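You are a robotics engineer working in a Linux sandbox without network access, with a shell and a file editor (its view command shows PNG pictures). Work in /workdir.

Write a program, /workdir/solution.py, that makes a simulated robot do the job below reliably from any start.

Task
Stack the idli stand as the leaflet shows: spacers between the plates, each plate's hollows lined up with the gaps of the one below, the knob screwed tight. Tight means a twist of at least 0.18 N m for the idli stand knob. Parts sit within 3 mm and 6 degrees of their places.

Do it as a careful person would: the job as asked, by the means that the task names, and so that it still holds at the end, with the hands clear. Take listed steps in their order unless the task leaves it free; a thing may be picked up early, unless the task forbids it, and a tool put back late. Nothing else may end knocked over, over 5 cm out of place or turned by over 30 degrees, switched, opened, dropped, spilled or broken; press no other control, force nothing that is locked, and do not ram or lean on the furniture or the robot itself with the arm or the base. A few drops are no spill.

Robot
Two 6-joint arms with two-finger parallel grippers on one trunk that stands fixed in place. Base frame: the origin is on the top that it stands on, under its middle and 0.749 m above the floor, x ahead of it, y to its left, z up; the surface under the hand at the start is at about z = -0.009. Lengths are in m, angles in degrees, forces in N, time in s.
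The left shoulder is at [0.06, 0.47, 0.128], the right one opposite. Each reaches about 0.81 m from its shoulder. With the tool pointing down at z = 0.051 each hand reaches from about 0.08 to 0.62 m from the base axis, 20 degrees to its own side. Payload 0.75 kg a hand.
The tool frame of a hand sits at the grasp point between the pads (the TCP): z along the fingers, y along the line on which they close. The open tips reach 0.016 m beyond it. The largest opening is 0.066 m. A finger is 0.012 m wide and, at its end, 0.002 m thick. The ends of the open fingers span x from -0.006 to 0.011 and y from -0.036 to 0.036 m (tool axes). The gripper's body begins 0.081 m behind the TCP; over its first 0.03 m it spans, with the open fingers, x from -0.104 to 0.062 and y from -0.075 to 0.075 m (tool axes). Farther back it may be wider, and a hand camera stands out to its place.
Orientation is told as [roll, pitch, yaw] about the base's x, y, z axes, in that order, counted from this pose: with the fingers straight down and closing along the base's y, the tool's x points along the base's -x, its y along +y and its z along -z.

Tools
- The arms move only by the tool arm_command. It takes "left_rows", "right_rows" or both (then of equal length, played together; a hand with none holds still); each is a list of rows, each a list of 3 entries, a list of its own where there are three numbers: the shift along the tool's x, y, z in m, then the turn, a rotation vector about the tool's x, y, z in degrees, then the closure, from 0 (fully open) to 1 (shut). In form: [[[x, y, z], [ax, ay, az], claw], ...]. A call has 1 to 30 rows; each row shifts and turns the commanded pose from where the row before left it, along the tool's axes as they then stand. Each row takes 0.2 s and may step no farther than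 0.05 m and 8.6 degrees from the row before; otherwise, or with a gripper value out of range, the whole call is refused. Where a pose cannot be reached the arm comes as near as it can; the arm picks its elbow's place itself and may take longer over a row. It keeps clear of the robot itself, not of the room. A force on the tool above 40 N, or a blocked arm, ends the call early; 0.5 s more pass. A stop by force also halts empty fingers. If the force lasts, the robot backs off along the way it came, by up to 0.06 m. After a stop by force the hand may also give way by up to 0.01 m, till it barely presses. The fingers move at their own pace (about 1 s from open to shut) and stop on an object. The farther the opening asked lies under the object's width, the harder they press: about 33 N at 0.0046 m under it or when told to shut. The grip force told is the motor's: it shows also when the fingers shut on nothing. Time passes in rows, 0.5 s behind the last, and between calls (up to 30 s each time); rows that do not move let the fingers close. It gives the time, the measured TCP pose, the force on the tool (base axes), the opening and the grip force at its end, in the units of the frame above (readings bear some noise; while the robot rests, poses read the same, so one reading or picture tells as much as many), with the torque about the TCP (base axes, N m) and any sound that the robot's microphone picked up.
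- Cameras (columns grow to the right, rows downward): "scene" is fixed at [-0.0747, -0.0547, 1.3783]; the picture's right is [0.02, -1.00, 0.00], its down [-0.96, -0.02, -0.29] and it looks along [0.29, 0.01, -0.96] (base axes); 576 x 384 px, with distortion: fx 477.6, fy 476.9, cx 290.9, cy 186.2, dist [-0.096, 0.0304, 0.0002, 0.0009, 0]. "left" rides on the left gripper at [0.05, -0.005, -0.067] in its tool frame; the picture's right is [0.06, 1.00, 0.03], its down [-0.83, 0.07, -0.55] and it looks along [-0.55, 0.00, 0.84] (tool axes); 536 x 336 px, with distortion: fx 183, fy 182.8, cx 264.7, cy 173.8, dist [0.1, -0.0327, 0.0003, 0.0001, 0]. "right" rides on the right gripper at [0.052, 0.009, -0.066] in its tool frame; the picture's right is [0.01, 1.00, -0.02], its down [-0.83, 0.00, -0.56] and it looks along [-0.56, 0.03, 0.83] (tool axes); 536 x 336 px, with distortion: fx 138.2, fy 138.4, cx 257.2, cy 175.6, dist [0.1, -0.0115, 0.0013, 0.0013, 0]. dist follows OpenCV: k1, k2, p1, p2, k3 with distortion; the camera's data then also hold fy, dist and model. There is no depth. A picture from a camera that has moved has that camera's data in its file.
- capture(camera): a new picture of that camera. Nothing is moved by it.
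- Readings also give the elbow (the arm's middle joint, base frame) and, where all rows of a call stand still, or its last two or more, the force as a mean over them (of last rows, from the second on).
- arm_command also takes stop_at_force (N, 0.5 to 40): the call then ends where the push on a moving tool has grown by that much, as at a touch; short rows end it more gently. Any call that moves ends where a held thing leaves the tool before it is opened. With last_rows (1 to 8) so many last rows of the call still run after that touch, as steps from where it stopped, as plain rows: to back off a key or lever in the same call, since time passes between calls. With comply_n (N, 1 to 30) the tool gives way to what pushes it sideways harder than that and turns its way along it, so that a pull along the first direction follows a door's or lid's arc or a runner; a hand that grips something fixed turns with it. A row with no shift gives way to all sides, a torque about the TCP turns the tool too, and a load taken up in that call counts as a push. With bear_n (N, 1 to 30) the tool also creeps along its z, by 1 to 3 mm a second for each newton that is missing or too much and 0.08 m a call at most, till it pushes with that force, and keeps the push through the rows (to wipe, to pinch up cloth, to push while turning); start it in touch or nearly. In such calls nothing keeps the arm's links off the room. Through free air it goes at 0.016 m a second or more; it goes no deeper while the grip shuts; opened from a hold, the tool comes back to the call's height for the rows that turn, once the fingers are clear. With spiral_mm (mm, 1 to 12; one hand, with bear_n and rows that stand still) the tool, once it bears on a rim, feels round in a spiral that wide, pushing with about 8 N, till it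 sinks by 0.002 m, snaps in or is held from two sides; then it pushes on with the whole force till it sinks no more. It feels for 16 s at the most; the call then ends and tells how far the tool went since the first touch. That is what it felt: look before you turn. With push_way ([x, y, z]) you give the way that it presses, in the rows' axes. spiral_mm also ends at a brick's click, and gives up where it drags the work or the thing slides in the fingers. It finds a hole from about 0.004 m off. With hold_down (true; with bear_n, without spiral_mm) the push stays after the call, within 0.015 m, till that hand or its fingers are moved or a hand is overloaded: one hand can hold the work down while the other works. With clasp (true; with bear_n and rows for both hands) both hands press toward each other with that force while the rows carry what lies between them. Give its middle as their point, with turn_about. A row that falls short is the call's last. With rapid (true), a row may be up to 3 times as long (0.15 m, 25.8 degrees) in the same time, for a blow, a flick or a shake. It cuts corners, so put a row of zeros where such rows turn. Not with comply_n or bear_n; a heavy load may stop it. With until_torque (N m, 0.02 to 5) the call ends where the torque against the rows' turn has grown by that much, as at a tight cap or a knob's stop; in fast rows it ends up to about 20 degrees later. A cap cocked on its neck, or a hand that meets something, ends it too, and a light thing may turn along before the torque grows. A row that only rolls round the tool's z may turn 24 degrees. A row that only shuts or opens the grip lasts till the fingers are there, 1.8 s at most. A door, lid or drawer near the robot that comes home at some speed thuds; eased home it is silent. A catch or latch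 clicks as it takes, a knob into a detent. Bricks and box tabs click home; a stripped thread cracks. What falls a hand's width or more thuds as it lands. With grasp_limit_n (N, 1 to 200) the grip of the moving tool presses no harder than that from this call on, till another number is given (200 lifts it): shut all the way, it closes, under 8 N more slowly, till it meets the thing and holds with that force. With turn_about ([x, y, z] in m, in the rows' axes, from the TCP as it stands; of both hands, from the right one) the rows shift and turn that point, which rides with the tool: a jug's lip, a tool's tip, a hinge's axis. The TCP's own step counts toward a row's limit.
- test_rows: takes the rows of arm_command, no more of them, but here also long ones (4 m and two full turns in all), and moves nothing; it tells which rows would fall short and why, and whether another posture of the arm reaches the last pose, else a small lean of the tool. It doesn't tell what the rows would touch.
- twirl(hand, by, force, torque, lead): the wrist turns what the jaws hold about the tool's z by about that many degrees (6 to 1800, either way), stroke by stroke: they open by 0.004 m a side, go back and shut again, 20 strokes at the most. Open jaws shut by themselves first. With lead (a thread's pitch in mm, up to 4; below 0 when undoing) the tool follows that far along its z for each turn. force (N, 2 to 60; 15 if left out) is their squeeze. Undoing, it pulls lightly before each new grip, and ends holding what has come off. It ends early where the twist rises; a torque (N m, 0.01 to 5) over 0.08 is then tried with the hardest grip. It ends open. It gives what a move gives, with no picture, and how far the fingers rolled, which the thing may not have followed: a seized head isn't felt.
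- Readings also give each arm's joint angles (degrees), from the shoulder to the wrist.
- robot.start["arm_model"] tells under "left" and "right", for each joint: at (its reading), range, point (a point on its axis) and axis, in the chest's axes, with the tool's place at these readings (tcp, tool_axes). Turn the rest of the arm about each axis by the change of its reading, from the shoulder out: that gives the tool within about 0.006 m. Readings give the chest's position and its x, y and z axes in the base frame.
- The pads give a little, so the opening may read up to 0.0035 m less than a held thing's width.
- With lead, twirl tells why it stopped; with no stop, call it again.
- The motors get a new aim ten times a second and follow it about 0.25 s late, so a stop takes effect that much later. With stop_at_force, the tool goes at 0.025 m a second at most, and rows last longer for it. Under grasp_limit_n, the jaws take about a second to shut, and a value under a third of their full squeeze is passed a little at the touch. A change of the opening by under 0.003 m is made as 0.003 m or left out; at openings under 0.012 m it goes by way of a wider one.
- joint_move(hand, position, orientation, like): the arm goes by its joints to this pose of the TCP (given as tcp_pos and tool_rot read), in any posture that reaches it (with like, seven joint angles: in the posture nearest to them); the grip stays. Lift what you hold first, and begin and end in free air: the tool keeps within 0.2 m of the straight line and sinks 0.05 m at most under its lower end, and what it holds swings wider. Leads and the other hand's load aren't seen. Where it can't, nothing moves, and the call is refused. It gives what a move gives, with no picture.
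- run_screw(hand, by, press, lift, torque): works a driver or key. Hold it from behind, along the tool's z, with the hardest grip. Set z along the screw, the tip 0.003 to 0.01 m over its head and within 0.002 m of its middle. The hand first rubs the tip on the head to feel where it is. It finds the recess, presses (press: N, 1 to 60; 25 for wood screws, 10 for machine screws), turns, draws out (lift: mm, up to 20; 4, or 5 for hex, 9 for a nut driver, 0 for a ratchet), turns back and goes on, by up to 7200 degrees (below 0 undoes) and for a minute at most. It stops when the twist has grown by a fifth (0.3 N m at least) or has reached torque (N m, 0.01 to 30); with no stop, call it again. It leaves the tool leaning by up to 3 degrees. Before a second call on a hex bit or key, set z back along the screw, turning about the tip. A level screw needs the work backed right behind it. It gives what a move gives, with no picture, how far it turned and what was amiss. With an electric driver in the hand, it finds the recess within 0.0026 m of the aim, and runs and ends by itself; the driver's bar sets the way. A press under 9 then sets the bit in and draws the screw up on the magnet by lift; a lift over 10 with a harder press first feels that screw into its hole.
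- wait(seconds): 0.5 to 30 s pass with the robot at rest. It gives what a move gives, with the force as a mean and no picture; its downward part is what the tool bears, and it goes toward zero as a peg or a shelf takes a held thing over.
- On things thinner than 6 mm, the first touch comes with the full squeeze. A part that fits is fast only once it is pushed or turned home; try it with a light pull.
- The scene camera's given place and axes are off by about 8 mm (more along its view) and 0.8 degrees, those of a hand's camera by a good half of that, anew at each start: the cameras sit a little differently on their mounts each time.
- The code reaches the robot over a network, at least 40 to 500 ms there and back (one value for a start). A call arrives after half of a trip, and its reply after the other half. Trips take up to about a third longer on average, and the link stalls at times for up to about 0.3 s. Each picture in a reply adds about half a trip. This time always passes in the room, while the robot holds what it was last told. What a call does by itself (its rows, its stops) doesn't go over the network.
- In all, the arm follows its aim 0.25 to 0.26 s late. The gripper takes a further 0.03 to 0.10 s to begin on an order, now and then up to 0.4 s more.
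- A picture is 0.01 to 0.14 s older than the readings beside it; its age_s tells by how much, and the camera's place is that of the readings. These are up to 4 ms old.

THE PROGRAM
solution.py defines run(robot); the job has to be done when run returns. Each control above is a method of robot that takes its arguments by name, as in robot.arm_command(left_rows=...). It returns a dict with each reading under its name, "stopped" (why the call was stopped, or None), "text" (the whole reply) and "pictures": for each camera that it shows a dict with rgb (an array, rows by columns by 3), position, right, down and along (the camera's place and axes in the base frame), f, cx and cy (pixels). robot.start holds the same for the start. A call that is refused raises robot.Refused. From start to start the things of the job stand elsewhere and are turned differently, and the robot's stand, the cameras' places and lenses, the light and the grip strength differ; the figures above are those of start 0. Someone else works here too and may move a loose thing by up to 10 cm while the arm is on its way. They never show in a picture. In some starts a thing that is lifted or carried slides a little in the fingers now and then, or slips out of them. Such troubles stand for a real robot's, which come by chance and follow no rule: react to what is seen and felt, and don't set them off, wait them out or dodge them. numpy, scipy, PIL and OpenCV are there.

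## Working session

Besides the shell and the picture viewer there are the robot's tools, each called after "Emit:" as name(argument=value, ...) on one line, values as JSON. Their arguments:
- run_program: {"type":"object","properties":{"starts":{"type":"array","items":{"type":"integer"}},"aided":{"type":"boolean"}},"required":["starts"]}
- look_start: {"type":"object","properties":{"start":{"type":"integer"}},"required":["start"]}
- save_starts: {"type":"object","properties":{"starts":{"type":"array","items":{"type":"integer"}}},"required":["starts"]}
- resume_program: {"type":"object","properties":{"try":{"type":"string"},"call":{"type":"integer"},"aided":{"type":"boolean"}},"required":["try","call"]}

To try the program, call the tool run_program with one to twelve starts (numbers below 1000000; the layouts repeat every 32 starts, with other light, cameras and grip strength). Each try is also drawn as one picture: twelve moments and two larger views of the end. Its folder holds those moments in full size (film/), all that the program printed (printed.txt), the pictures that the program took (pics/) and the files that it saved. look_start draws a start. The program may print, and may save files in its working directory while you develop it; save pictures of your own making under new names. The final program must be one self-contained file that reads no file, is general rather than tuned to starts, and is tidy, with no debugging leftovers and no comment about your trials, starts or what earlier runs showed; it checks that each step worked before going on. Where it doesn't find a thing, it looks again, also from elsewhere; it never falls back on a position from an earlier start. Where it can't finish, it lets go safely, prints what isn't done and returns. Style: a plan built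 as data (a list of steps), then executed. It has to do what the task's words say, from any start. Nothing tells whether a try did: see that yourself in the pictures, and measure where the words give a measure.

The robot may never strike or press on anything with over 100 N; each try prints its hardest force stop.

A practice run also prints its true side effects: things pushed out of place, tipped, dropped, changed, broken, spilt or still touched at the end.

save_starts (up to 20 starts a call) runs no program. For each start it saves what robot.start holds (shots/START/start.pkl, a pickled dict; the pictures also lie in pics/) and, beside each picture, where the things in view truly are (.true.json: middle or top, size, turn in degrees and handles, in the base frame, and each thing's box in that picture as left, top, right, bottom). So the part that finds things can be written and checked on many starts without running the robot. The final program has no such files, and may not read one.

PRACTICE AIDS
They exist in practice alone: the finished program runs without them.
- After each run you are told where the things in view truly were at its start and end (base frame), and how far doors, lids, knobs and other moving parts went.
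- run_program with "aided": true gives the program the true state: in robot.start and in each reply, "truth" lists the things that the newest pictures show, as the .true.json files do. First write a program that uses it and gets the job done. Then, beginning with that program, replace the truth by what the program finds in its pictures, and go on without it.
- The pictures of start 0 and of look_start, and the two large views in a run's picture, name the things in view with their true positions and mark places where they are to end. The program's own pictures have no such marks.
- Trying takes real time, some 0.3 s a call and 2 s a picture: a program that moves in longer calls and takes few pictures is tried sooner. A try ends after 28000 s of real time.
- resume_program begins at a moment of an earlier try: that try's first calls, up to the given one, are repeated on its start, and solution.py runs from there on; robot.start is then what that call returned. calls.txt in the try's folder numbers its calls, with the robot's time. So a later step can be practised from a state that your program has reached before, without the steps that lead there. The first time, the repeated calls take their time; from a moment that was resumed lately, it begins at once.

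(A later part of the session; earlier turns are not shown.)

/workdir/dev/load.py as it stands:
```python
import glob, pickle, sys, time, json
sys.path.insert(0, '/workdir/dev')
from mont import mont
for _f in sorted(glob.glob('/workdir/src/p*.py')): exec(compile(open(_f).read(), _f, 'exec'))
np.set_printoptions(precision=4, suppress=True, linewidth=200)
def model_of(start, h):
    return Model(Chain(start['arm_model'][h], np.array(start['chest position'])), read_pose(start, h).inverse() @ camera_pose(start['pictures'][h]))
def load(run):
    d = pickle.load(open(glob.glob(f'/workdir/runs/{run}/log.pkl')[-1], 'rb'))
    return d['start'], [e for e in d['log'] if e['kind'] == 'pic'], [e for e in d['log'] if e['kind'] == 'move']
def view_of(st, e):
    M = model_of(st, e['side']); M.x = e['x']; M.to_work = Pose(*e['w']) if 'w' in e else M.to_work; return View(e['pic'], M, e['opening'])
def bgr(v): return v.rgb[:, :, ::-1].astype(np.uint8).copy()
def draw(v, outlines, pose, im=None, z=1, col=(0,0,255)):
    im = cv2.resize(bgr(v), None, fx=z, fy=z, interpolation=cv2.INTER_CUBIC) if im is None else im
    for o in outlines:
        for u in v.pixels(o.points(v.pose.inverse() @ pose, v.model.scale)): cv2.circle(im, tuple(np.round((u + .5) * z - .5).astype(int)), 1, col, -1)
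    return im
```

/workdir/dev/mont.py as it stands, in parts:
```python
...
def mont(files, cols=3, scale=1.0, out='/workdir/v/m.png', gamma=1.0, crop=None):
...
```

Emit:
run_program(starts=[206,207,208,209,210,211], aided=false)

```text
start 206: the program ran to its end; ended at 792 s after 643 calls; force stops 0; side effects: none; picture: runs/040_start206/film.png
truly, at the start (base frame, m): idli plate middle [0.297, 0.161, 0.014], turned -94.0 degrees; steel spacer middle [0.266, 0.039, 0.009], turned 154.0 degrees; idli plate middle [0.409, -0.26, 0.014], turned 165.0 degrees; steel spacer middle [0.241, -0.037, 0.009], turned 26.0 degrees; idli plate middle [0.415, 0.028, 0.014], turned 115.0 degrees; steel spacer middle [0.261, -0.257, 0.009], turned -159.0 degrees; idli plate middle [0.304, -0.412, 0.014], turned 171.0 degrees; idli stand knob middle [0.25, -0.309, 0.014], turned 156.0 degrees; idli stand foot middle [0.313, -0.131, 0.091], turned -87.0 degrees; blue work board middle [0.352, -0.128, -0.001], turned -87.0 degrees; idli stand leaflet middle [0.626, -0.113, 0.123], turned -87.0 degrees; steel liner middle [0.65, -0.458, 0.021], turned -87.0 degrees
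truly, at the end (base frame, m): idli plate middle [0.311, -0.132, 0.043], turned -87.0 degrees; steel spacer middle [0.311, -0.132, 0.061], turned 125.0 degrees; idli plate middle [0.311, -0.132, 0.118], turned -177.0 degrees; steel spacer middle [0.311, -0.132, 0.099], turned 90.0 degrees; idli plate middle [0.311, -0.132, 0.08], turned 138.0 degrees; steel spacer middle [0.311, -0.132, 0.136], turned 174.0 degrees; idli plate middle [0.311, -0.132, 0.155], turned -132.0 degrees; idli stand knob middle [0.311, -0.131, 0.18], turned -24.0 degrees; green checked napkin middle [0.276, -0.738, 0.008], its own corners [[0.387, -0.757, -0.009], [0.361, -0.658, -0.009], [0.185, -0.733, -0.009], [0.3, -0.852, -0.006]], 29% lying open; idli stand foot middle [0.311, -0.131, 0.091], turned -88.0 degrees; blue work board middle [0.351, -0.129, -0.001], turned -87.0 degrees; steel liner middle [0.65, -0.458, 0.021], turned -87.0 degrees
The stand is stacked and its knob is tight.

start 207: the program ran to its end; ended at 1514 s after 876 calls; force stops 0; side effects: none; picture: runs/040_start207/film.png
truly, at the start (base frame, m): idli plate middle [0.218, 0.256, 0.014], turned -43.0 degrees; steel spacer middle [0.187, 0.147, 0.009], turned 113.0 degrees; idli plate middle [0.379, -0.169, 0.014], turned -36.0 degrees; steel spacer middle [0.192, 0.094, 0.009], turned 48.0 degrees; idli plate middle [0.355, 0.15, 0.014], turned 114.0 degrees; steel spacer middle [0.224, -0.127, 0.009], turned -159.0 degrees; idli plate middle [0.252, -0.319, 0.014], turned -99.0 degrees; idli stand knob middle [0.221, -0.175, 0.015], turned -11.0 degrees; idli stand foot middle [0.265, -0.026, 0.091], turned -85.0 degrees; blue work board middle [0.303, -0.023, 0.0], turned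 -85.0 degrees; idli stand leaflet middle [0.577, 0.001, 0.127], turned -85.0 degrees; steel liner middle [0.611, -0.343, 0.023], turned -85.0 degrees
truly, at the end (base frame, m): idli plate middle [0.262, -0.026, 0.043], turned -86.0 degrees; idli plate middle [0.262, -0.026, 0.117], turned 2.0 degrees; idli plate middle [0.262, -0.026, 0.08], turned 137.0 degrees; steel spacer middle [0.262, -0.026, 0.136], turned 168.0 degrees; idli plate middle [0.262, -0.027, 0.154], turned -42.0 degrees; idli stand knob middle [0.262, -0.026, 0.179], turned -26.0 degrees; green checked napkin middle [0.246, -0.634, 0.009], its own corners [[0.357, -0.649, -0.008], [0.328, -0.552, -0.008], [0.154, -0.632, -0.008], [0.273, -0.747, -0.006]], 29% lying open; red chapati box middle [0.603, -0.604, 0.021], turned -85.0 degrees; steel liner middle [0.611, -0.343, 0.023], turned -85.0 degrees
stack plate 2: stopped in row 4 (left hand): the held thing left the tool; the commanded pose is now the measured one
stack plate 3: stopped in row 7 (right hand): the held thing left the tool; the commanded pose is now the measured one
stack plate 4: the plate does not lie as it was seen
The stand is stacked and its knob is tight.

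start 208: the program ran to its end; ended at 970 s after 742 calls; force stops 0; side effects: none; picture: runs/040_start208/film.png
truly, at the start (base frame, m): idli plate middle [0.335, 0.217, 0.018], turned -137.0 degrees; steel spacer middle [0.272, 0.084, 0.013], turned 45.0 degrees; idli plate middle [0.415, -0.228, 0.018], turned 81.0 degrees; steel spacer middle [0.276, 0.036, 0.013], turned 91.0 degrees; idli plate middle [0.442, 0.059, 0.018], turned 174.0 degrees; steel spacer middle [0.247, -0.213, 0.013], turned 167.0 degrees; idli plate middle [0.309, -0.373, 0.018], turned -13.0 degrees; idli stand knob middle [0.26, -0.26, 0.019], turned -145.0 degrees; idli stand foot middle [0.326, -0.084, 0.095], turned -93.0 degrees; blue work board middle [0.365, -0.087, 0.004], turned -93.0 degrees; idli stand leaflet middle [0.639, -0.101, 0.128], turned -93.0 degrees; steel liner middle [0.626, -0.446, 0.03], turned -93.0 degrees
truly, at the end (base frame, m): idli plate middle [0.326, -0.087, 0.122], turned -94.0 degrees; idli plate middle [0.326, -0.087, 0.047], turned 86.0 degrees; idli plate middle [0.326, -0.086, 0.159], turned -140.0 degrees; idli plate middle [0.325, -0.086, 0.084], turned 41.0 degrees; idli stand knob middle [0.326, -0.086, 0.184], turned -100.0 degrees; green checked napkin middle [0.224, -0.684, 0.013], its own corners [[0.331, -0.715, -0.005], [0.317, -0.614, -0.005], [0.133, -0.67, -0.005], [0.235, -0.8, -0.002]], 29% lying open; steel liner middle [0.626, -0.446, 0.03], turned -93.0 degrees
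The stand is stacked and its knob is tight.

start 209: the program ran to its end; ended at 1048 s after 720 calls; force stops 0; side effects: none; picture: runs/040_start209/film.png
truly, at the start (base frame, m): idli plate middle [0.199, 0.284, 0.016], turned -54.0 degrees; steel spacer middle [0.144, 0.131, 0.01], turned 140.0 degrees; idli plate middle [0.37, -0.172, 0.016], turned -116.0 degrees; steel spacer middle [0.177, 0.068, 0.01], turned 114.0 degrees; idli plate middle [0.322, 0.156, 0.016], turned -118.0 degrees; steel spacer middle [0.21, -0.142, 0.01], turned 20.0 degrees; idli plate middle [0.247, -0.317, 0.016], turned -16.0 degrees; idli stand knob middle [0.216, -0.194, 0.016], turned -133.0 degrees; idli stand foot middle [0.245, -0.024, 0.094], turned -83.0 degrees; blue work board middle [0.284, -0.019, 0.001], turned -83.0 degrees; idli stand leaflet middle [0.557, 0.012, 0.127], turned -83.0 degrees; steel liner middle [0.601, -0.33, 0.023], turned -83.0 degrees
truly, at the end (base frame, m): idli plate middle [0.244, -0.024, 0.045], turned -87.0 degrees; idli plate middle [0.243, -0.024, 0.121], turned -87.0 degrees; steel spacer middle [0.243, -0.024, 0.102], turned 82.0 degrees; idli plate middle [0.243, -0.024, 0.083], turned -132.0 degrees; idli plate middle [0.242, -0.024, 0.159], turned 47.0 degrees; idli stand knob middle [0.243, -0.024, 0.183], turned -164.0 degrees; green checked napkin middle [0.244, -0.632, 0.01], its own corners [[0.356, -0.644, -0.008], [0.324, -0.547, -0.008], [0.153, -0.633, -0.008], [0.275, -0.745, -0.005]], 29% lying open; red chapati box middle [0.566, -0.591, 0.021], turned -85.0 degrees; steel liner middle [0.601, -0.33, 0.023], turned -83.0 degrees
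stack plate 2: the plate does not lie as it was seen
The stand is stacked and its knob is tight.

start 210: the program ran to its end; ended at 1039 s after 761 calls; force stops 0; side effects: none; picture: runs/040_start210/film.png
truly, at the start (base frame, m): idli plate middle [0.249, 0.13, 0.014], turned 116.0 degrees; steel spacer middle [0.208, -0.023, 0.009], turned 12.0 degrees; idli plate middle [0.388, -0.339, 0.014], turned -55.0 degrees; steel spacer middle [0.207, -0.091, 0.009], turned 141.0 degrees; idli plate middle [0.369, -0.016, 0.014], turned -79.0 degrees; steel spacer middle [0.184, -0.307, 0.009], turned -38.0 degrees; idli plate middle [0.254, -0.494, 0.014], turned 4.0 degrees; idli stand knob middle [0.191, -0.353, 0.015], turned 55.0 degrees; idli stand foot middle [0.274, -0.186, 0.09], turned -88.0 degrees; blue work board middle [0.312, -0.184, 0.0], turned -88.0 degrees; steel liner middle [0.603, -0.52, 0.024], turned -88.0 degrees; idli stand leaflet middle [0.586, -0.176, 0.122], turned -88.0 degrees
truly, at the end (base frame, m): idli plate middle [0.272, -0.186, 0.043], turned 92.0 degrees; steel spacer middle [0.272, -0.186, 0.061], turned -5.0 degrees; idli plate middle [0.272, -0.186, 0.116], turned -89.0 degrees; steel spacer middle [0.272, -0.186, 0.098], turned -155.0 degrees; idli plate middle [0.272, -0.186, 0.079], turned -42.0 degrees; steel spacer middle [0.272, -0.186, 0.135], turned 25.0 degrees; idli plate middle [0.272, -0.186, 0.153], turned 136.0 degrees; idli stand knob middle [0.272, -0.185, 0.177], turned 38.0 degrees; idli stand foot middle [0.272, -0.185, 0.09], turned -89.0 degrees; blue work board middle [0.311, -0.184, 0.0], turned -88.0 degrees; steel liner middle [0.603, -0.52, 0.024], turned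 -88.0 degrees; green checked napkin middle [0.223, -0.792, 0.009], its own corners [[0.333, -0.813, -0.008], [0.309, -0.714, -0.008], [0.132, -0.786, -0.008], [0.244, -0.906, -0.005]], 29% lying open
The stand is stacked and its knob is tight.

start 211: the program ran to its end; ended at 922 s after 658 calls; force stops 0; side effects: none; picture: runs/040_start211/film.png
truly, at the start (base frame, m): idli plate middle [0.28, 0.138, 0.016], turned -7.0 degrees; steel spacer middle [0.227, 0.015, 0.011], turned -88.0 degrees; idli plate middle [0.393, -0.325, 0.016], turned -163.0 degrees; steel spacer middle [0.241, -0.036, 0.011], turned 82.0 degrees; idli plate middle [0.388, -0.032, 0.016], turned -76.0 degrees; steel spacer middle [0.228, -0.293, 0.011], turned -169.0 degrees; idli plate middle [0.257, -0.468, 0.016], turned -154.0 degrees; idli stand knob middle [0.224, -0.351, 0.017], turned 48.0 degrees; idli stand foot middle [0.29, -0.172, 0.093], turned -91.0 degrees; blue work board middle [0.328, -0.173, 0.002], turned -91.0 degrees; idli stand leaflet middle [0.604, -0.177, 0.129], turned -91.0 degrees; steel liner middle [0.603, -0.522, 0.026], turned -91.0 degrees
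truly, at the end (base frame, m): idli plate middle [0.291, -0.174, 0.045], turned -2.0 degrees; steel spacer middle [0.291, -0.174, 0.063], turned -121.0 degrees; idli plate middle [0.291, -0.174, 0.119], turned 177.0 degrees; steel spacer middle [0.29, -0.174, 0.101], turned 135.0 degrees; idli plate middle [0.291, -0.174, 0.082], turned -48.0 degrees; steel spacer middle [0.29, -0.174, 0.138], turned 153.0 degrees; idli plate middle [0.29, -0.174, 0.156], turned -139.0 degrees; idli stand knob middle [0.29, -0.174, 0.18], turned 55.0 degrees; idli stand foot middle [0.29, -0.174, 0.093], turned -94.0 degrees; steel liner middle [0.603, -0.522, 0.026], turned -91.0 degrees; blue work board middle [0.328, -0.173, 0.002], turned -91.0 degrees; green checked napkin middle [0.211, -0.775, 0.011], its own corners [[0.32, -0.802, -0.006], [0.301, -0.701, -0.006], [0.12, -0.764, -0.006], [0.226, -0.891, -0.004]], 29% lying open
The stand is stacked and its knob is tight.
```

View /workdir/runs/040_start207/film.png

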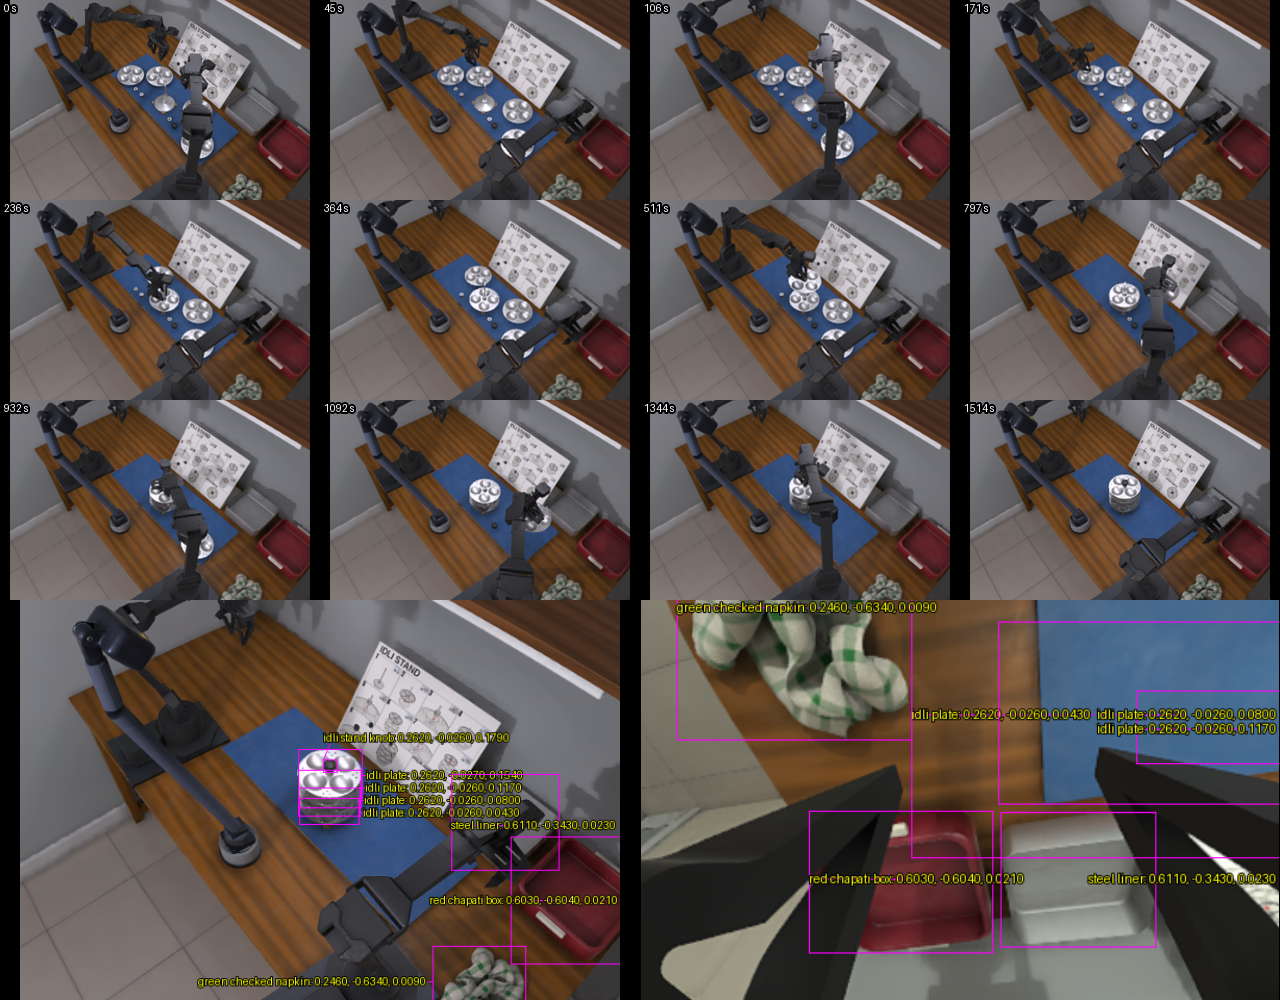

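Emit:
run_program(starts=[212,213,214,215,216,217], aided=false)

```text
start 212: the program ran to its end; ended at 1190 s after 793 calls; force stops 0; side effects: none; picture: runs/041_start212/film.png
truly, at the start (base frame, m): idli plate middle [0.197, 0.262, 0.016], turned -172.0 degrees; steel spacer middle [0.168, 0.118, 0.01], turned 38.0 degrees; idli plate middle [0.348, -0.158, 0.016], turned 26.0 degrees; steel spacer middle [0.167, 0.073, 0.01], turned 170.0 degrees; idli plate middle [0.323, 0.136, 0.016], turned 145.0 degrees; steel spacer middle [0.178, -0.158, 0.01], turned -83.0 degrees; idli plate middle [0.244, -0.308, 0.016], turned 29.0 degrees; idli stand knob middle [0.174, -0.221, 0.016], turned 135.0 degrees; idli stand foot middle [0.237, -0.025, 0.092], turned -84.0 degrees; blue work board middle [0.275, -0.02, 0.001], turned -84.0 degrees; idli stand leaflet middle [0.549, 0.024, 0.128], turned -84.0 degrees; steel liner middle [0.592, -0.332, 0.028], turned -84.0 degrees
truly, at the end (base frame, m): idli plate middle [0.235, -0.024, 0.044], turned -175.0 degrees; idli plate middle [0.235, -0.025, 0.118], turned 3.0 degrees; steel spacer middle [0.235, -0.024, 0.1], turned 27.0 degrees; idli plate middle [0.235, -0.024, 0.081], turned 140.0 degrees; steel spacer middle [0.234, -0.025, 0.137], turned -33.0 degrees; idli plate middle [0.235, -0.025, 0.156], turned 48.0 degrees; idli stand knob middle [0.235, -0.025, 0.18], turned 148.0 degrees; green checked napkin middle [0.235, -0.633, 0.01], its own corners [[0.346, -0.645, -0.007], [0.315, -0.548, -0.007], [0.143, -0.634, -0.007], [0.265, -0.746, -0.004]], 29% lying open; red chapati box middle [0.591, -0.594, 0.026], turned -84.0 degrees; steel liner middle [0.592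, -0.332, 0.028], turned -84.0 degrees
stack spacer 2: stopped in row 7 (left hand): the held thing left the tool; the commanded pose is now the measured one
stack spacer 2: stopped in row 6 (left hand): the held thing left the tool; the commanded pose is now the measured one
The stand is stacked and its knob is tight.

start 213: the program ran to its end; ended at 838 s after 634 calls; force stops 0; side effects: none; picture: runs/041_start213/film.png
truly, at the start (base frame, m): idli plate middle [0.306, 0.284, 0.021], turned -55.0 degrees; steel spacer middle [0.26, 0.159, 0.016], turned 0.0 degrees; idli plate middle [0.42, -0.18, 0.021], turned -29.0 degrees; steel spacer middle [0.25, 0.116, 0.016], turned -101.0 degrees; idli plate middle [0.407, 0.126, 0.021], turned -48.0 degrees; steel spacer middle [0.252, -0.143, 0.016], turned -132.0 degrees; idli plate middle [0.313, -0.336, 0.021], turned 27.0 degrees; idli stand knob middle [0.269, -0.192, 0.022], turned -95.0 degrees; idli stand foot middle [0.32, -0.023, 0.101], turned -89.0 degrees; blue work board middle [0.36, -0.023, 0.007], turned -89.0 degrees; idli stand leaflet middle [0.638, 0.003, 0.125], turned -89.0 degrees; steel liner middle [0.644, -0.365, 0.031], turned -89.0 degrees
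truly, at the end (base frame, m): idli plate middle [0.317, -0.024, 0.051], turned -88.0 degrees; idli plate middle [0.317, -0.024, 0.128], turned 3.0 degrees; steel spacer middle [0.317, -0.024, 0.109], turned -72.0 degrees; idli plate middle [0.317, -0.024, 0.09], turned -44.0 degrees; steel spacer middle [0.317, -0.024, 0.148], turned -101.0 degrees; idli plate middle [0.317, -0.024, 0.167], turned 47.0 degrees; idli stand knob middle [0.318, -0.023, 0.192], turned -118.0 degrees; green checked napkin middle [0.258, -0.628, 0.015], its own corners [[0.368, -0.652, -0.002], [0.346, -0.552, -0.002], [0.167, -0.62, -0.002], [0.277, -0.743, 0.0]], 29% lying open; red chapati box middle [0.617, -0.625, 0.029], turned -89.0 degrees
The stand is stacked and its knob is tight.

start 214: the program ran to its end; ended at 918 s after 684 calls; force stops 0; side effects: none; picture: runs/041_start214/film.png
truly, at the start (base frame, m): idli plate middle [0.242, 0.157, 0.015], turned -69.0 degrees; steel spacer middle [0.208, 0.031, 0.01], turned 61.0 degrees; idli plate middle [0.401, -0.28, 0.015], turned 71.0 degrees; steel spacer middle [0.21, -0.022, 0.01], turned -151.0 degrees; idli plate middle [0.378, 0.035, 0.015], turned 92.0 degrees; steel spacer middle [0.226, -0.288, 0.01], turned -53.0 degrees; idli plate middle [0.281, -0.459, 0.015], turned 22.0 degrees; idli stand knob middle [0.264, -0.314, 0.016], turned -169.0 degrees; idli stand foot middle [0.29, -0.15, 0.094], turned -84.0 degrees; blue work board middle [0.329, -0.146, 0.001], turned -84.0 degrees; idli stand leaflet middle [0.604, -0.116, 0.116], turned -84.0 degrees; steel liner middle [0.643, -0.46, 0.024], turned -84.0 degrees
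truly, at the end (base frame, m): idli plate middle [0.287, -0.151, 0.045], turned -83.0 degrees; idli plate middle [0.288, -0.152, 0.121], turned 96.0 degrees; steel spacer middle [0.287, -0.151, 0.102], turned -109.0 degrees; idli plate middle [0.287, -0.151, 0.083], turned 51.0 degrees; idli plate middle [0.287, -0.151, 0.159], turned 51.0 degrees; idli stand knob middle [0.288, -0.151, 0.184], turned 91.0 degrees; green checked napkin middle [0.283, -0.758, 0.01], its own corners [[0.394, -0.771, -0.008], [0.364, -0.674, -0.008], [0.192, -0.758, -0.008], [0.312, -0.871, -0.005]], 29% lying open; idli stand foot middle [0.288, -0.151, 0.094], turned -85.0 degrees; blue work board middle [0.328, -0.146, 0.001], turned -84.0 degrees; steel liner middle [0.643, -0.46, 0.024], turned -84.0 degrees
stack plate 3: stopped in row 8 (right hand): the held thing left the tool; the commanded pose is now the measured one
The stand is stacked and its knob is tight.

start 215: the program ran to its end; ended at 988 s after 702 calls; force stops 0; side effects: none; picture: runs/041_start215/film.png
truly, at the start (base frame, m): idli plate middle [0.342, 0.223, 0.02], turned -172.0 degrees; steel spacer middle [0.297, 0.083, 0.014], turned 79.0 degrees; idli plate middle [0.426, -0.255, 0.02], turned 113.0 degrees; steel spacer middle [0.286, 0.029, 0.014], turned -76.0 degrees; idli plate middle [0.434, 0.049, 0.02], turned -52.0 degrees; steel spacer middle [0.244, -0.206, 0.014], turned -15.0 degrees; idli plate middle [0.266, -0.388, 0.02], turned -125.0 degrees; idli stand knob middle [0.245, -0.254, 0.02], turned 90.0 degrees; idli stand foot middle [0.33, -0.085, 0.097], turned -95.0 degrees; blue work board middle [0.368, -0.089, 0.005], turned -95.0 degrees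; idli stand leaflet middle [0.641, -0.112, 0.125], turned -95.0 degrees; steel liner middle [0.617, -0.456, 0.028], turned -95.0 degrees
truly, at the end (base frame, m): idli plate middle [0.327, -0.086, 0.16], turned 128.0 degrees; idli plate middle [0.327, -0.086, 0.086], turned 130.0 degrees; idli plate middle [0.327, -0.086, 0.048], turned -94.0 degrees; idli plate middle [0.327, -0.086, 0.123], turned -96.0 degrees; idli stand knob middle [0.327, -0.086, 0.185], turned 131.0 degrees; green checked napkin middle [0.208, -0.681, 0.014], its own corners [[0.315, -0.715, -0.003], [0.303, -0.614, -0.003], [0.118, -0.664, -0.003], [0.215, -0.797, -0.001]], 29% lying open; steel liner middle [0.617, -0.456, 0.028], turned -95.0 degrees; red chapati box middle [0.577, -0.713, 0.026], turned -93.0 degrees
The stand is stacked and its knob is tight.

start 216: the program ran to its end; ended at 1114 s after 749 calls; force stops 0; side effects: none; picture: runs/041_start216/film.png
truly, at the start (base frame, m): idli plate middle [0.303, 0.245, 0.02], turned 106.0 degrees; steel spacer middle [0.259, 0.12, 0.014], turned 26.0 degrees; idli plate middle [0.392, -0.204, 0.02], turned 154.0 degrees; steel spacer middle [0.243, 0.066, 0.014], turned -153.0 degrees; idli plate middle [0.402, 0.073, 0.02], turned -20.0 degrees; steel spacer middle [0.232, -0.139, 0.014], turned 1.0 degrees; idli plate middle [0.272, -0.355, 0.02], turned -55.0 degrees; idli stand knob middle [0.251, -0.204, 0.02], turned -125.0 degrees; idli stand foot middle [0.303, -0.055, 0.094], turned -93.0 degrees; blue work board middle [0.34, -0.057, 0.006], turned -93.0 degrees; idli stand leaflet middle [0.614, -0.071, 0.131], turned -93.0 degrees; steel liner middle [0.602, -0.416, 0.029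], turned -93.0 degrees
truly, at the end (base frame, m): idli plate middle [0.301, -0.056, 0.047], turned 83.0 degrees; idli plate middle [0.301, -0.056, 0.12], turned 171.0 degrees; idli plate middle [0.301, -0.056, 0.083], turned -53.0 degrees; steel spacer middle [0.301, -0.055, 0.138], turned 32.0 degrees; idli plate middle [0.301, -0.056, 0.156], turned -55.0 degrees; idli stand knob middle [0.302, -0.055, 0.179], turned 71.0 degrees; green checked napkin middle [0.2, -0.655, 0.015], its own corners [[0.308, -0.685, -0.003], [0.293, -0.585, -0.003], [0.11, -0.641, -0.003], [0.211, -0.771, 0.0]], 29% lying open; steel liner middle [0.602, -0.416, 0.029], turned -93.0 degrees; red chapati box middle [0.558, -0.674, 0.027], turned -93.0 degrees
stack plate 4: stopped in row 7 (right hand): the held thing left the tool; the commanded pose is now the measured one
The stand is stacked and its knob is tight.

start 217: the program ran to its end; ended at 952 s after 771 calls; force stops 0; side effects: none; picture: runs/041_start217/film.png
truly, at the start (base frame, m): idli plate middle [0.329, 0.241, 0.021], turned -60.0 degrees; steel spacer middle [0.281, 0.099, 0.016], turned 153.0 degrees; idli plate middle [0.414, -0.271, 0.021], turned -19.0 degrees; steel spacer middle [0.262, 0.01, 0.016], turned -50.0 degrees; idli plate middle [0.443, 0.048, 0.021], turned -141.0 degrees; steel spacer middle [0.255, -0.198, 0.016], turned -161.0 degrees; idli plate middle [0.25, -0.385, 0.021], turned 122.0 degrees; idli stand knob middle [0.255, -0.262, 0.022], turned 71.0 degrees; idli stand foot middle [0.325, -0.086, 0.1], turned -96.0 degrees; blue work board middle [0.364, -0.09, 0.007], turned -96.0 degrees; idli stand leaflet middle [0.638, -0.116, 0.128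], turned -96.0 degrees
truly, at the end (base frame, m): idli plate middle [0.325, -0.088, 0.166], turned -52.0 degrees; idli plate middle [0.325, -0.088, 0.089], turned 38.0 degrees; idli plate middle [0.325, -0.088, 0.051], turned 172.0 degrees; idli plate middle [0.325, -0.088, 0.128], turned 173.0 degrees; idli stand knob middle [0.325, -0.087, 0.191], turned 75.0 degrees; green checked napkin middle [0.198, -0.681, 0.015], its own corners [[0.304, -0.716, -0.002], [0.294, -0.615, -0.002], [0.108, -0.663, -0.002], [0.204, -0.797, 0.0]], 29% lying open; steel liner middle [0.61, -0.46, 0.032], turned -96.0 degrees; red chapati box middle [0.555, -0.716, 0.03], turned -96.0 degrees
The stand is stacked and its knob is tight.
```

View /workdir/runs/041_start216/film.png

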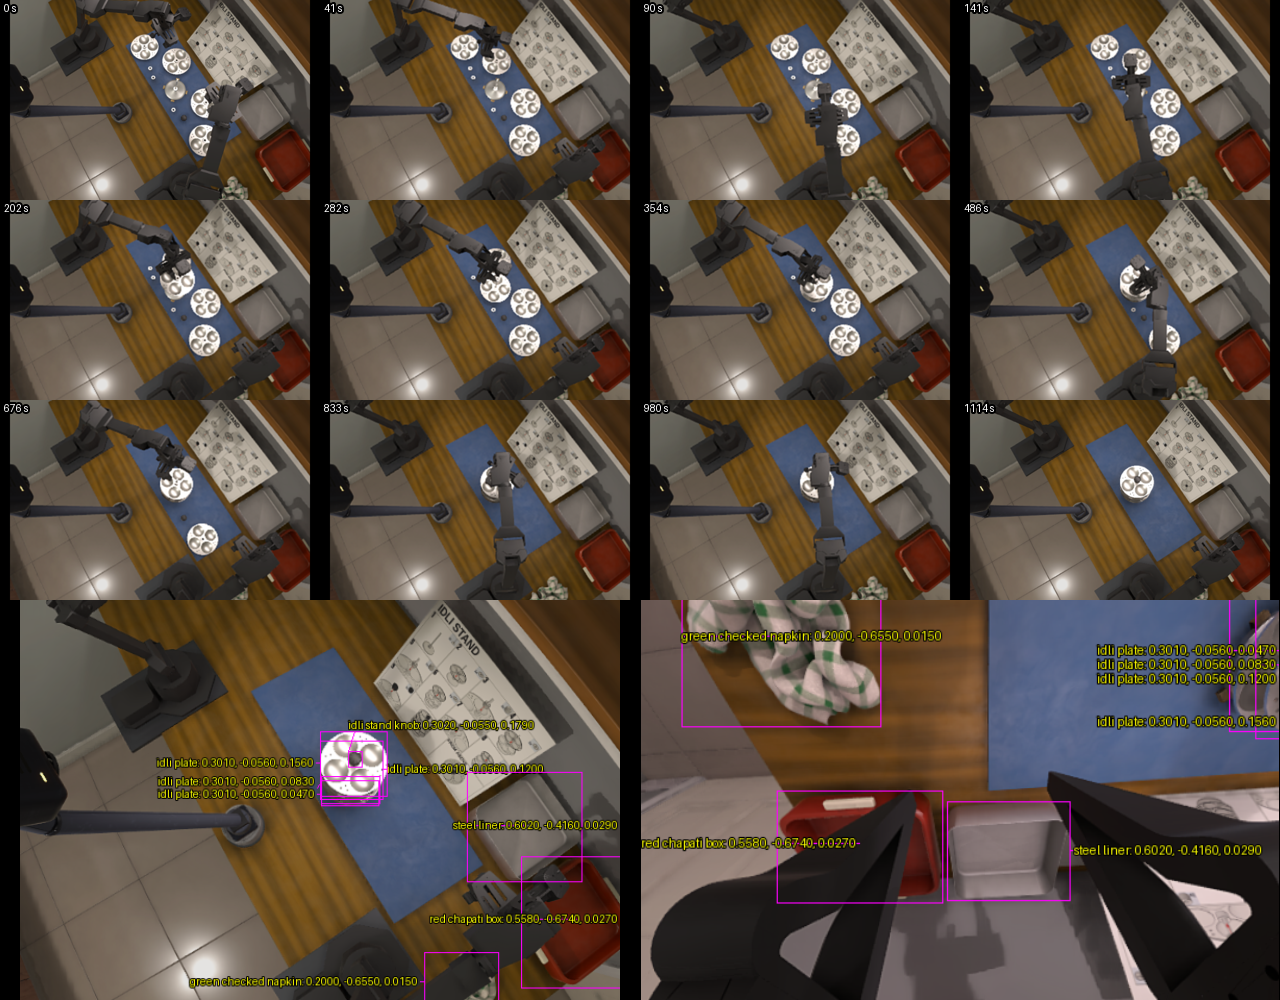

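View /workdir/runs/041_start214/film.png

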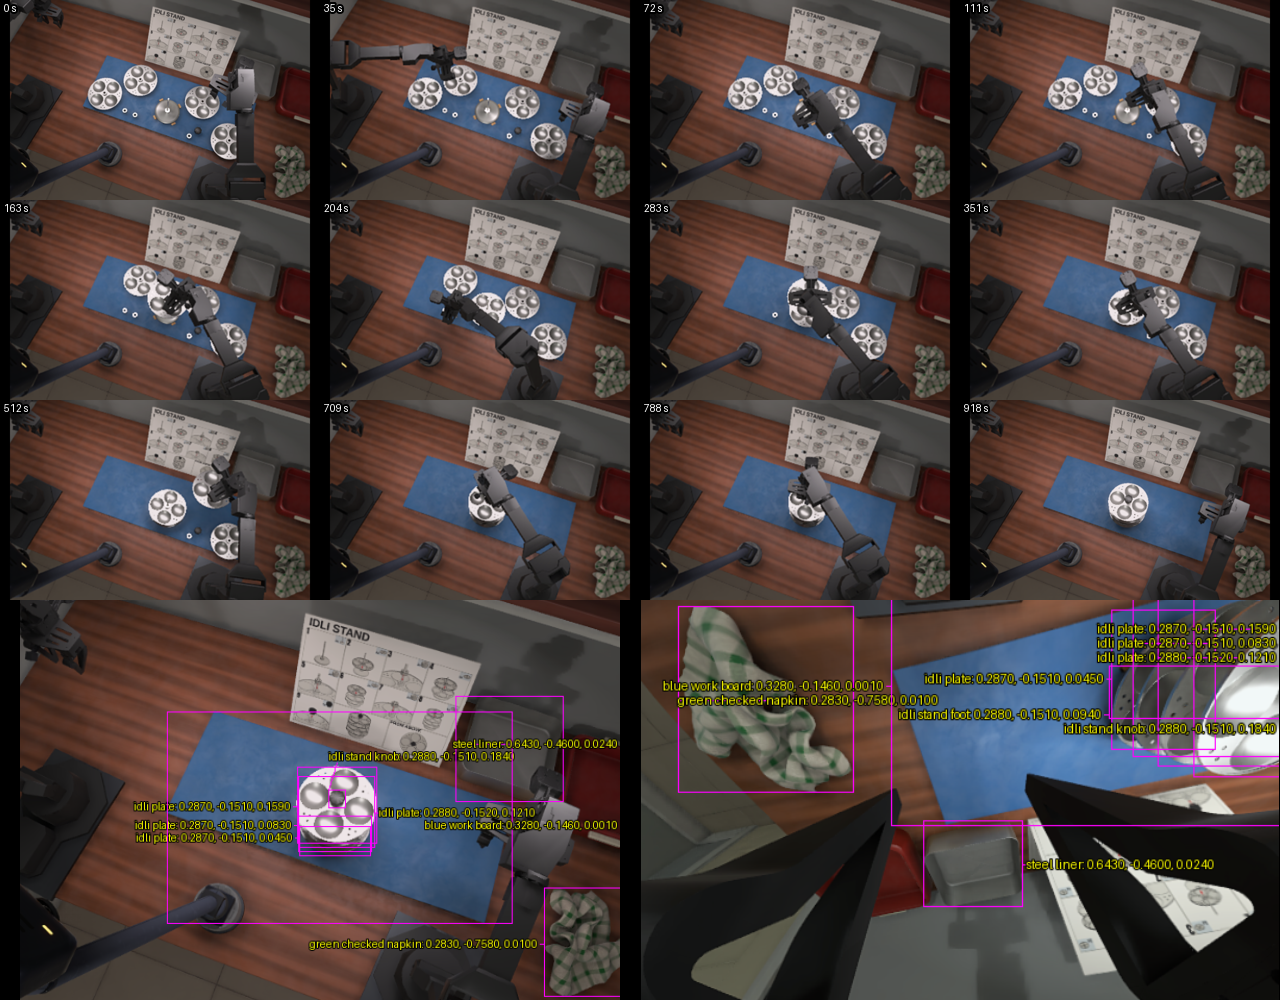

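```bash
cd /workdir && ls runs/041_start214 runs/041_start214/film && ls runs/041_start214/pics | wc -l && cat dev/pics.py && tail -5 runs/041_start214/calls.txt | cut -c1-400
```

```text
runs/041_start214:
calls.txt
film
film.png
pics
printed.txt
solution.py

runs/041_start214/film:
00_0s.png
01_35s.png
02_72s.png
03_111s.png
04_163s.png
05_204s.png
06_283s.png
07_351s.png
08_512s.png
09_709s.png
10_788s.png
11_918s.png
232
exec(open('/workdir/dev/load.py').read())
import argparse
ap = argparse.ArgumentParser(); ap.add_argument('run'); ap.add_argument('k', type=int, nargs='+'); ap.add_argument('-c', type=int, default=3); ap.add_argument('-s', type=float, default=1); ap.add_argument('-g', type=float, default=1); ap.add_argument('--crop', type=lambda s: [int(x) for x in s.split(',')]); ap.add_argument('-t', default=None)
a = ap.parse_args(); st, P, Mv = load(a.run); ims = []
for k in a.k:
    im = P[k]['pic']['rgb'][:, :, ::-1].copy(); o = a.crop or (0, 0)
    cv2.putText(im, str(k), (o[0] + 3, o[1] + 12), 0, 0.45, (0, 255, 255), 1); ims.append(im)
    if a.t: print(k, P[k]['t'], [(t['name'], t['centre'], t['yaw'], t.get('tilt')) for t in P[k]['truth'] or [] if a.t in t['name']])
mont(ims, a.c, a.s, gamma=a.g, crop=a.crop)
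680 911.8 s arm_command
681 912.0 s capture
682 914.0 s arm_command
683 914.2 s capture
684 918.0 s arm_command
```

```bash
cd /workdir && for r in 040_start207 041_start214 041_start216 041_start212; do echo == $r; cat runs/$r/printed.txt | cut -c1-200; ls runs/$r/pics | grep png | tr '\n' ' ' | cut -c1-2600; echo; done; cat dev/load.py | head -40
```

```text
== 040_start207
stack plate 2: stopped in row 4 (left hand): the held thing left the tool; the commanded pose is now the measured one
stack plate 3: stopped in row 7 (right hand): the held thing left the tool; the commanded pose is now the measured one
stack plate 4: the plate does not lie as it was seen
The stand is stacked and its knob is tight.
000_left.png 000_right.png 000_scene.png 005_left.png 007_left.png 010_left.png 013_left.png 015_left.png 018_left.png 020_left.png 023_left.png 025_left.png 028_left.png 031_left.png 033_left.png 036_left.png 039_left.png 041_left.png 043_left.png 047_right.png 049_right.png 052_right.png 055_right.png 057_right.png 060_right.png 062_right.png 065_right.png 067_right.png 070_right.png 072_right.png 075_right.png 077_right.png 080_right.png 082_right.png 084_right.png 093_left.png 095_left.png 097_left.png 101_left.png 105_left.png 118_left.png 155_left.png 157_left.png 163_left.png 165_left.png 167_left.png 170_left.png 175_left.png 187_left.png 217_left.png 222_left.png 225_left.png 227_left.png 230_left.png 234_left.png 252_left.png 254_left.png 256_left.png 258_left.png 260_left.png 263_left.png 265_left.png 267_left.png 271_right.png 273_right.png 275_right.png 277_right.png 279_right.png 281_right.png 284_right.png 286_right.png 288_right.png 295_left.png 297_left.png 299_left.png 302_left.png 307_left.png 317_left.png 345_left.png 347_left.png 351_left.png 353_left.png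 355_left.png 358_left.png 362_left.png 374_left.png 401_left.png 406_right.png 408_right.png 411_right.png 415_right.png 419_right.png 435_right.png 437_right.png 439_right.png 441_right.png 443_right.png 445_right.png 447_right.png 449_right.png 453_left.png 455_left.png 457_left.png 459_left.png 461_left.png 463_left.png 465_left.png 467_left.png 470_left.png 475_right.png 477_right.png 479_right.png 482_right.png 486_right.png 498_right.png 521_right.png 548_right.png 550_right.png 553_right.png 555_right.png 557_right.png 561_right.png 565_right.png 577_right.png 601_right.png 604_right.png 606_right.png 608_right.png 612_right.png 621_right.png 623_right.png 625_right.png 627_right.png 630_right.png 632_right.png 634_right.png 636_right.png 639_left.png 641_left.png 643_left.png 645_left.png 647_left.png 649_left.png 652_left.png 654_left.png 656_left.png 660_right.png 662_right.png 664_right.png 667_right.png 671_right.png 682_right.png 703_right.png 705_right.png 708_right.png 710_right.png 712_right.png 715_right.png 720_right.png 732_right.png 747_right.png 933_right.png 935_right.png 

== 041_start214
stack plate 3: stopped in row 8 (right hand): the held thing left the tool; the commanded pose is now the measured one
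The stand is stacked and its knob is tight.
000_left.png 000_right.png 000_scene.png 005_left.png 007_left.png 010_left.png 012_left.png 015_left.png 017_left.png 020_left.png 022_left.png 025_left.png 028_left.png 030_left.png 033_left.png 035_left.png 039_right.png 041_right.png 044_right.png 046_right.png 049_right.png 051_right.png 054_right.png 056_right.png 059_right.png 062_right.png 064_right.png 067_right.png 070_right.png 073_right.png 075_right.png 077_right.png 084_right.png 086_right.png 088_right.png 093_right.png 097_right.png 110_right.png 147_right.png 149_right.png 155_right.png 157_right.png 159_right.png 162_right.png 167_right.png 178_right.png 209_right.png 215_right.png 217_right.png 219_right.png 222_right.png 226_right.png 237_right.png 267_right.png 269_right.png 274_right.png 276_right.png 278_right.png 281_right.png 285_right.png 296_right.png 324_right.png 329_right.png 331_right.png 333_right.png 336_right.png 340_right.png 356_right.png 358_right.png 360_right.png 363_right.png 365_right.png 367_right.png 369_right.png 371_right.png 375_left.png 377_left.png 379_left.png 381_left.png 383_left.png 385_left.png 387_left.png 389_left.png 393_right.png 397_right.png 399_right.png 401_right.png 404_right.png 408_right.png 419_right.png 443_right.png 445_right.png 448_right.png 450_right.png 452_right.png 455_right.png 459_right.png 471_right.png 493_right.png 496_right.png 498_right.png 500_right.png 504_right.png 508_right.png 518_right.png 539_right.png 541_right.png 544_right.png 546_right.png 548_right.png 551_right.png 555_right.png 566_right.png 581_right.png 733_right.png 735_right.png 

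== 041_start216
stack plate 4: stopped in row 7 (right hand): the held thing left the tool; the commanded pose is now the measured one
The stand is stacked and its knob is tight.
000_left.png 000_right.png 000_scene.png 005_left.png 007_left.png 010_left.png 012_left.png 015_left.png 017_left.png 020_left.png 022_left.png 025_left.png 028_left.png 031_left.png 033_left.png 036_left.png 039_left.png 041_left.png 043_left.png 047_right.png 049_right.png 052_right.png 054_right.png 057_right.png 059_right.png 062_right.png 064_right.png 067_right.png 070_right.png 072_right.png 075_right.png 077_right.png 080_right.png 082_right.png 084_right.png 093_left.png 095_left.png 097_left.png 104_left.png 109_left.png 121_left.png 158_left.png 160_left.png 175_left.png 178_left.png 180_left.png 183_left.png 188_left.png 200_left.png 229_left.png 234_left.png 236_left.png 238_left.png 242_left.png 246_left.png 256_left.png 282_left.png 284_left.png 288_left.png 291_left.png 293_left.png 296_left.png 300_left.png 312_left.png 338_left.png 344_right.png 346_right.png 348_right.png 351_right.png 355_right.png 366_right.png 389_right.png 391_right.png 394_right.png 396_right.png 398_right.png 402_right.png 406_right.png 416_right.png 439_right.png 442_right.png 444_right.png 446_right.png 450_right.png 454_right.png 470_right.png 473_right.png 475_right.png 477_right.png 479_right.png 481_right.png 483_right.png 485_right.png 489_left.png 491_left.png 493_left.png 495_left.png 497_left.png 499_left.png 501_left.png 503_left.png 506_left.png 510_right.png 512_right.png 514_right.png 517_right.png 521_right.png 533_right.png 555_right.png 557_right.png 560_right.png 563_right.png 565_right.png 568_right.png 572_right.png 583_right.png 608_right.png 801_right.png 803_right.png 

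== 041_start212
stack spacer 2: stopped in row 7 (left hand): the held thing left the tool; the commanded pose is now the measured one
stack spacer 2: stopped in row 6 (left hand): the held thing left the tool; the commanded pose is now the measured one
The stand is stacked and its knob is tight.
000_left.png 000_right.png 000_scene.png 005_left.png 007_left.png 010_left.png 012_left.png 015_left.png 017_left.png 020_left.png 022_left.png 025_left.png 028_left.png 031_left.png 033_left.png 036_left.png 039_left.png 041_left.png 043_left.png 047_right.png 049_right.png 052_right.png 054_right.png 057_right.png 059_right.png 062_right.png 064_right.png 067_right.png 070_right.png 072_right.png 075_right.png 077_right.png 080_right.png 082_right.png 084_right.png 093_left.png 095_left.png 097_left.png 102_left.png 106_left.png 119_left.png 158_left.png 160_left.png 165_left.png 167_left.png 169_left.png 173_left.png 177_left.png 189_left.png 220_left.png 225_left.png 227_left.png 229_left.png 234_left.png 241_left.png 252_left.png 281_left.png 283_left.png 287_left.png 289_left.png 291_left.png 295_left.png 300_left.png 316_left.png 318_left.png 320_left.png 322_left.png 324_left.png 326_left.png 329_left.png 331_left.png 334_right.png 336_right.png 338_right.png 341_right.png 343_right.png 345_right.png 347_right.png 349_right.png 352_right.png 356_right.png 359_right.png 363_left.png 367_left.png 370_left.png 372_left.png 376_left.png 378_left.png 380_left.png 383_left.png 388_left.png 405_left.png 407_left.png 409_left.png 411_left.png 413_left.png 415_left.png 417_left.png 419_left.png 423_right.png 425_right.png 427_right.png 429_right.png 431_right.png 433_right.png 435_right.png 437_right.png 441_right.png 444_right.png 447_right.png 451_left.png 454_left.png 458_left.png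 460_left.png 464_left.png 466_left.png 468_left.png 471_left.png 475_left.png 487_left.png 511_left.png 517_right.png 519_right.png 521_right.png 525_right.png 529_right.png 540_right.png 565_right.png 567_right.png 570_right.png 572_right.png 574_right.png 577_right.png 582_right.png 593_right.png 616_right.png 620_right.png 622_right.png 624_right.png 627_right.png 631_right.png 642_right.png 664_right.png 666_right.png 669_right.png 671_right.png 673_right.png 676_right.png 680_right.png 690_right.png 707_right.png 847_right.png 849_right.png 

import glob, pickle, sys, time, json
sys.path.insert(0, '/workdir/dev')
from mont import mont
for _f in sorted(glob.glob('/workdir/src/p*.py')): exec(compile(open(_f).read(), _f, 'exec'))
np.set_printoptions(precision=4, suppress=True, linewidth=200)
def model_of(start, h):
    return Model(Chain(start['arm_model'][h], np.array(start['chest position'])), read_pose(start, h).inverse() @ camera_pose(start['pictures'][h]))
def load(run):
    d = pickle.load(open(glob.glob(f'/workdir/runs/{run}/log.pkl')[-1], 'rb'))
    return d['start'], [e for e in d['log'] if e['kind'] == 'pic'], [e for e in d['log'] if e['kind'] == 'move']
def view_of(st, e):
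    M = model_of(st, e['side']); M.x = e['x']; M.to_work = Pose(*e['w']) if 'w' in e else M.to_work; return View(e['pic'], M, e['opening'])
def bgr(v): return v.rgb[:, :, ::-1].astype(np.uint8).copy()
def draw(v, outlines, pose, im=None, z=1, col=(0,0,255)):
    im = cv2.resize(bgr(v), None, fx=z, fy=z, interpolation=cv2.INTER_CUBIC) if im is None else im
    for o in outlines:
        for u in v.pixels(o.points(v.pose.inverse() @ pose, v.model.scale)): cv2.circle(im, tuple(np.round((u + .5) * z - .5).astype(int)), 1, col, -1)
    return im
```

```bash
cd /workdir && cat > dev/pp.py <<'E'
import sys, glob, cv2
sys.path.insert(0, '/workdir/dev')
from mont import mont
ims = []
for a in sys.argv[3:]:
    r, ks = a.split(':')
    for k in ks.split(','):
        im = cv2.imread(glob.glob(f'/workdir/runs/{r}/pics/{int(k):03d}_*.png')[0])
        cv2.putText(im, f'{r} {k}', (3, 14), 0, 0.5, (0, 255, 255), 1); ims.append(im)
mont(ims, int(sys.argv[1]), float(sys.argv[2]))
E
python dev/pp.py 3 1 040_start207:222,297,345,408,477,548 041_start214:331,399,443 041_start216:444,512,555
```

```text
(no output)
```

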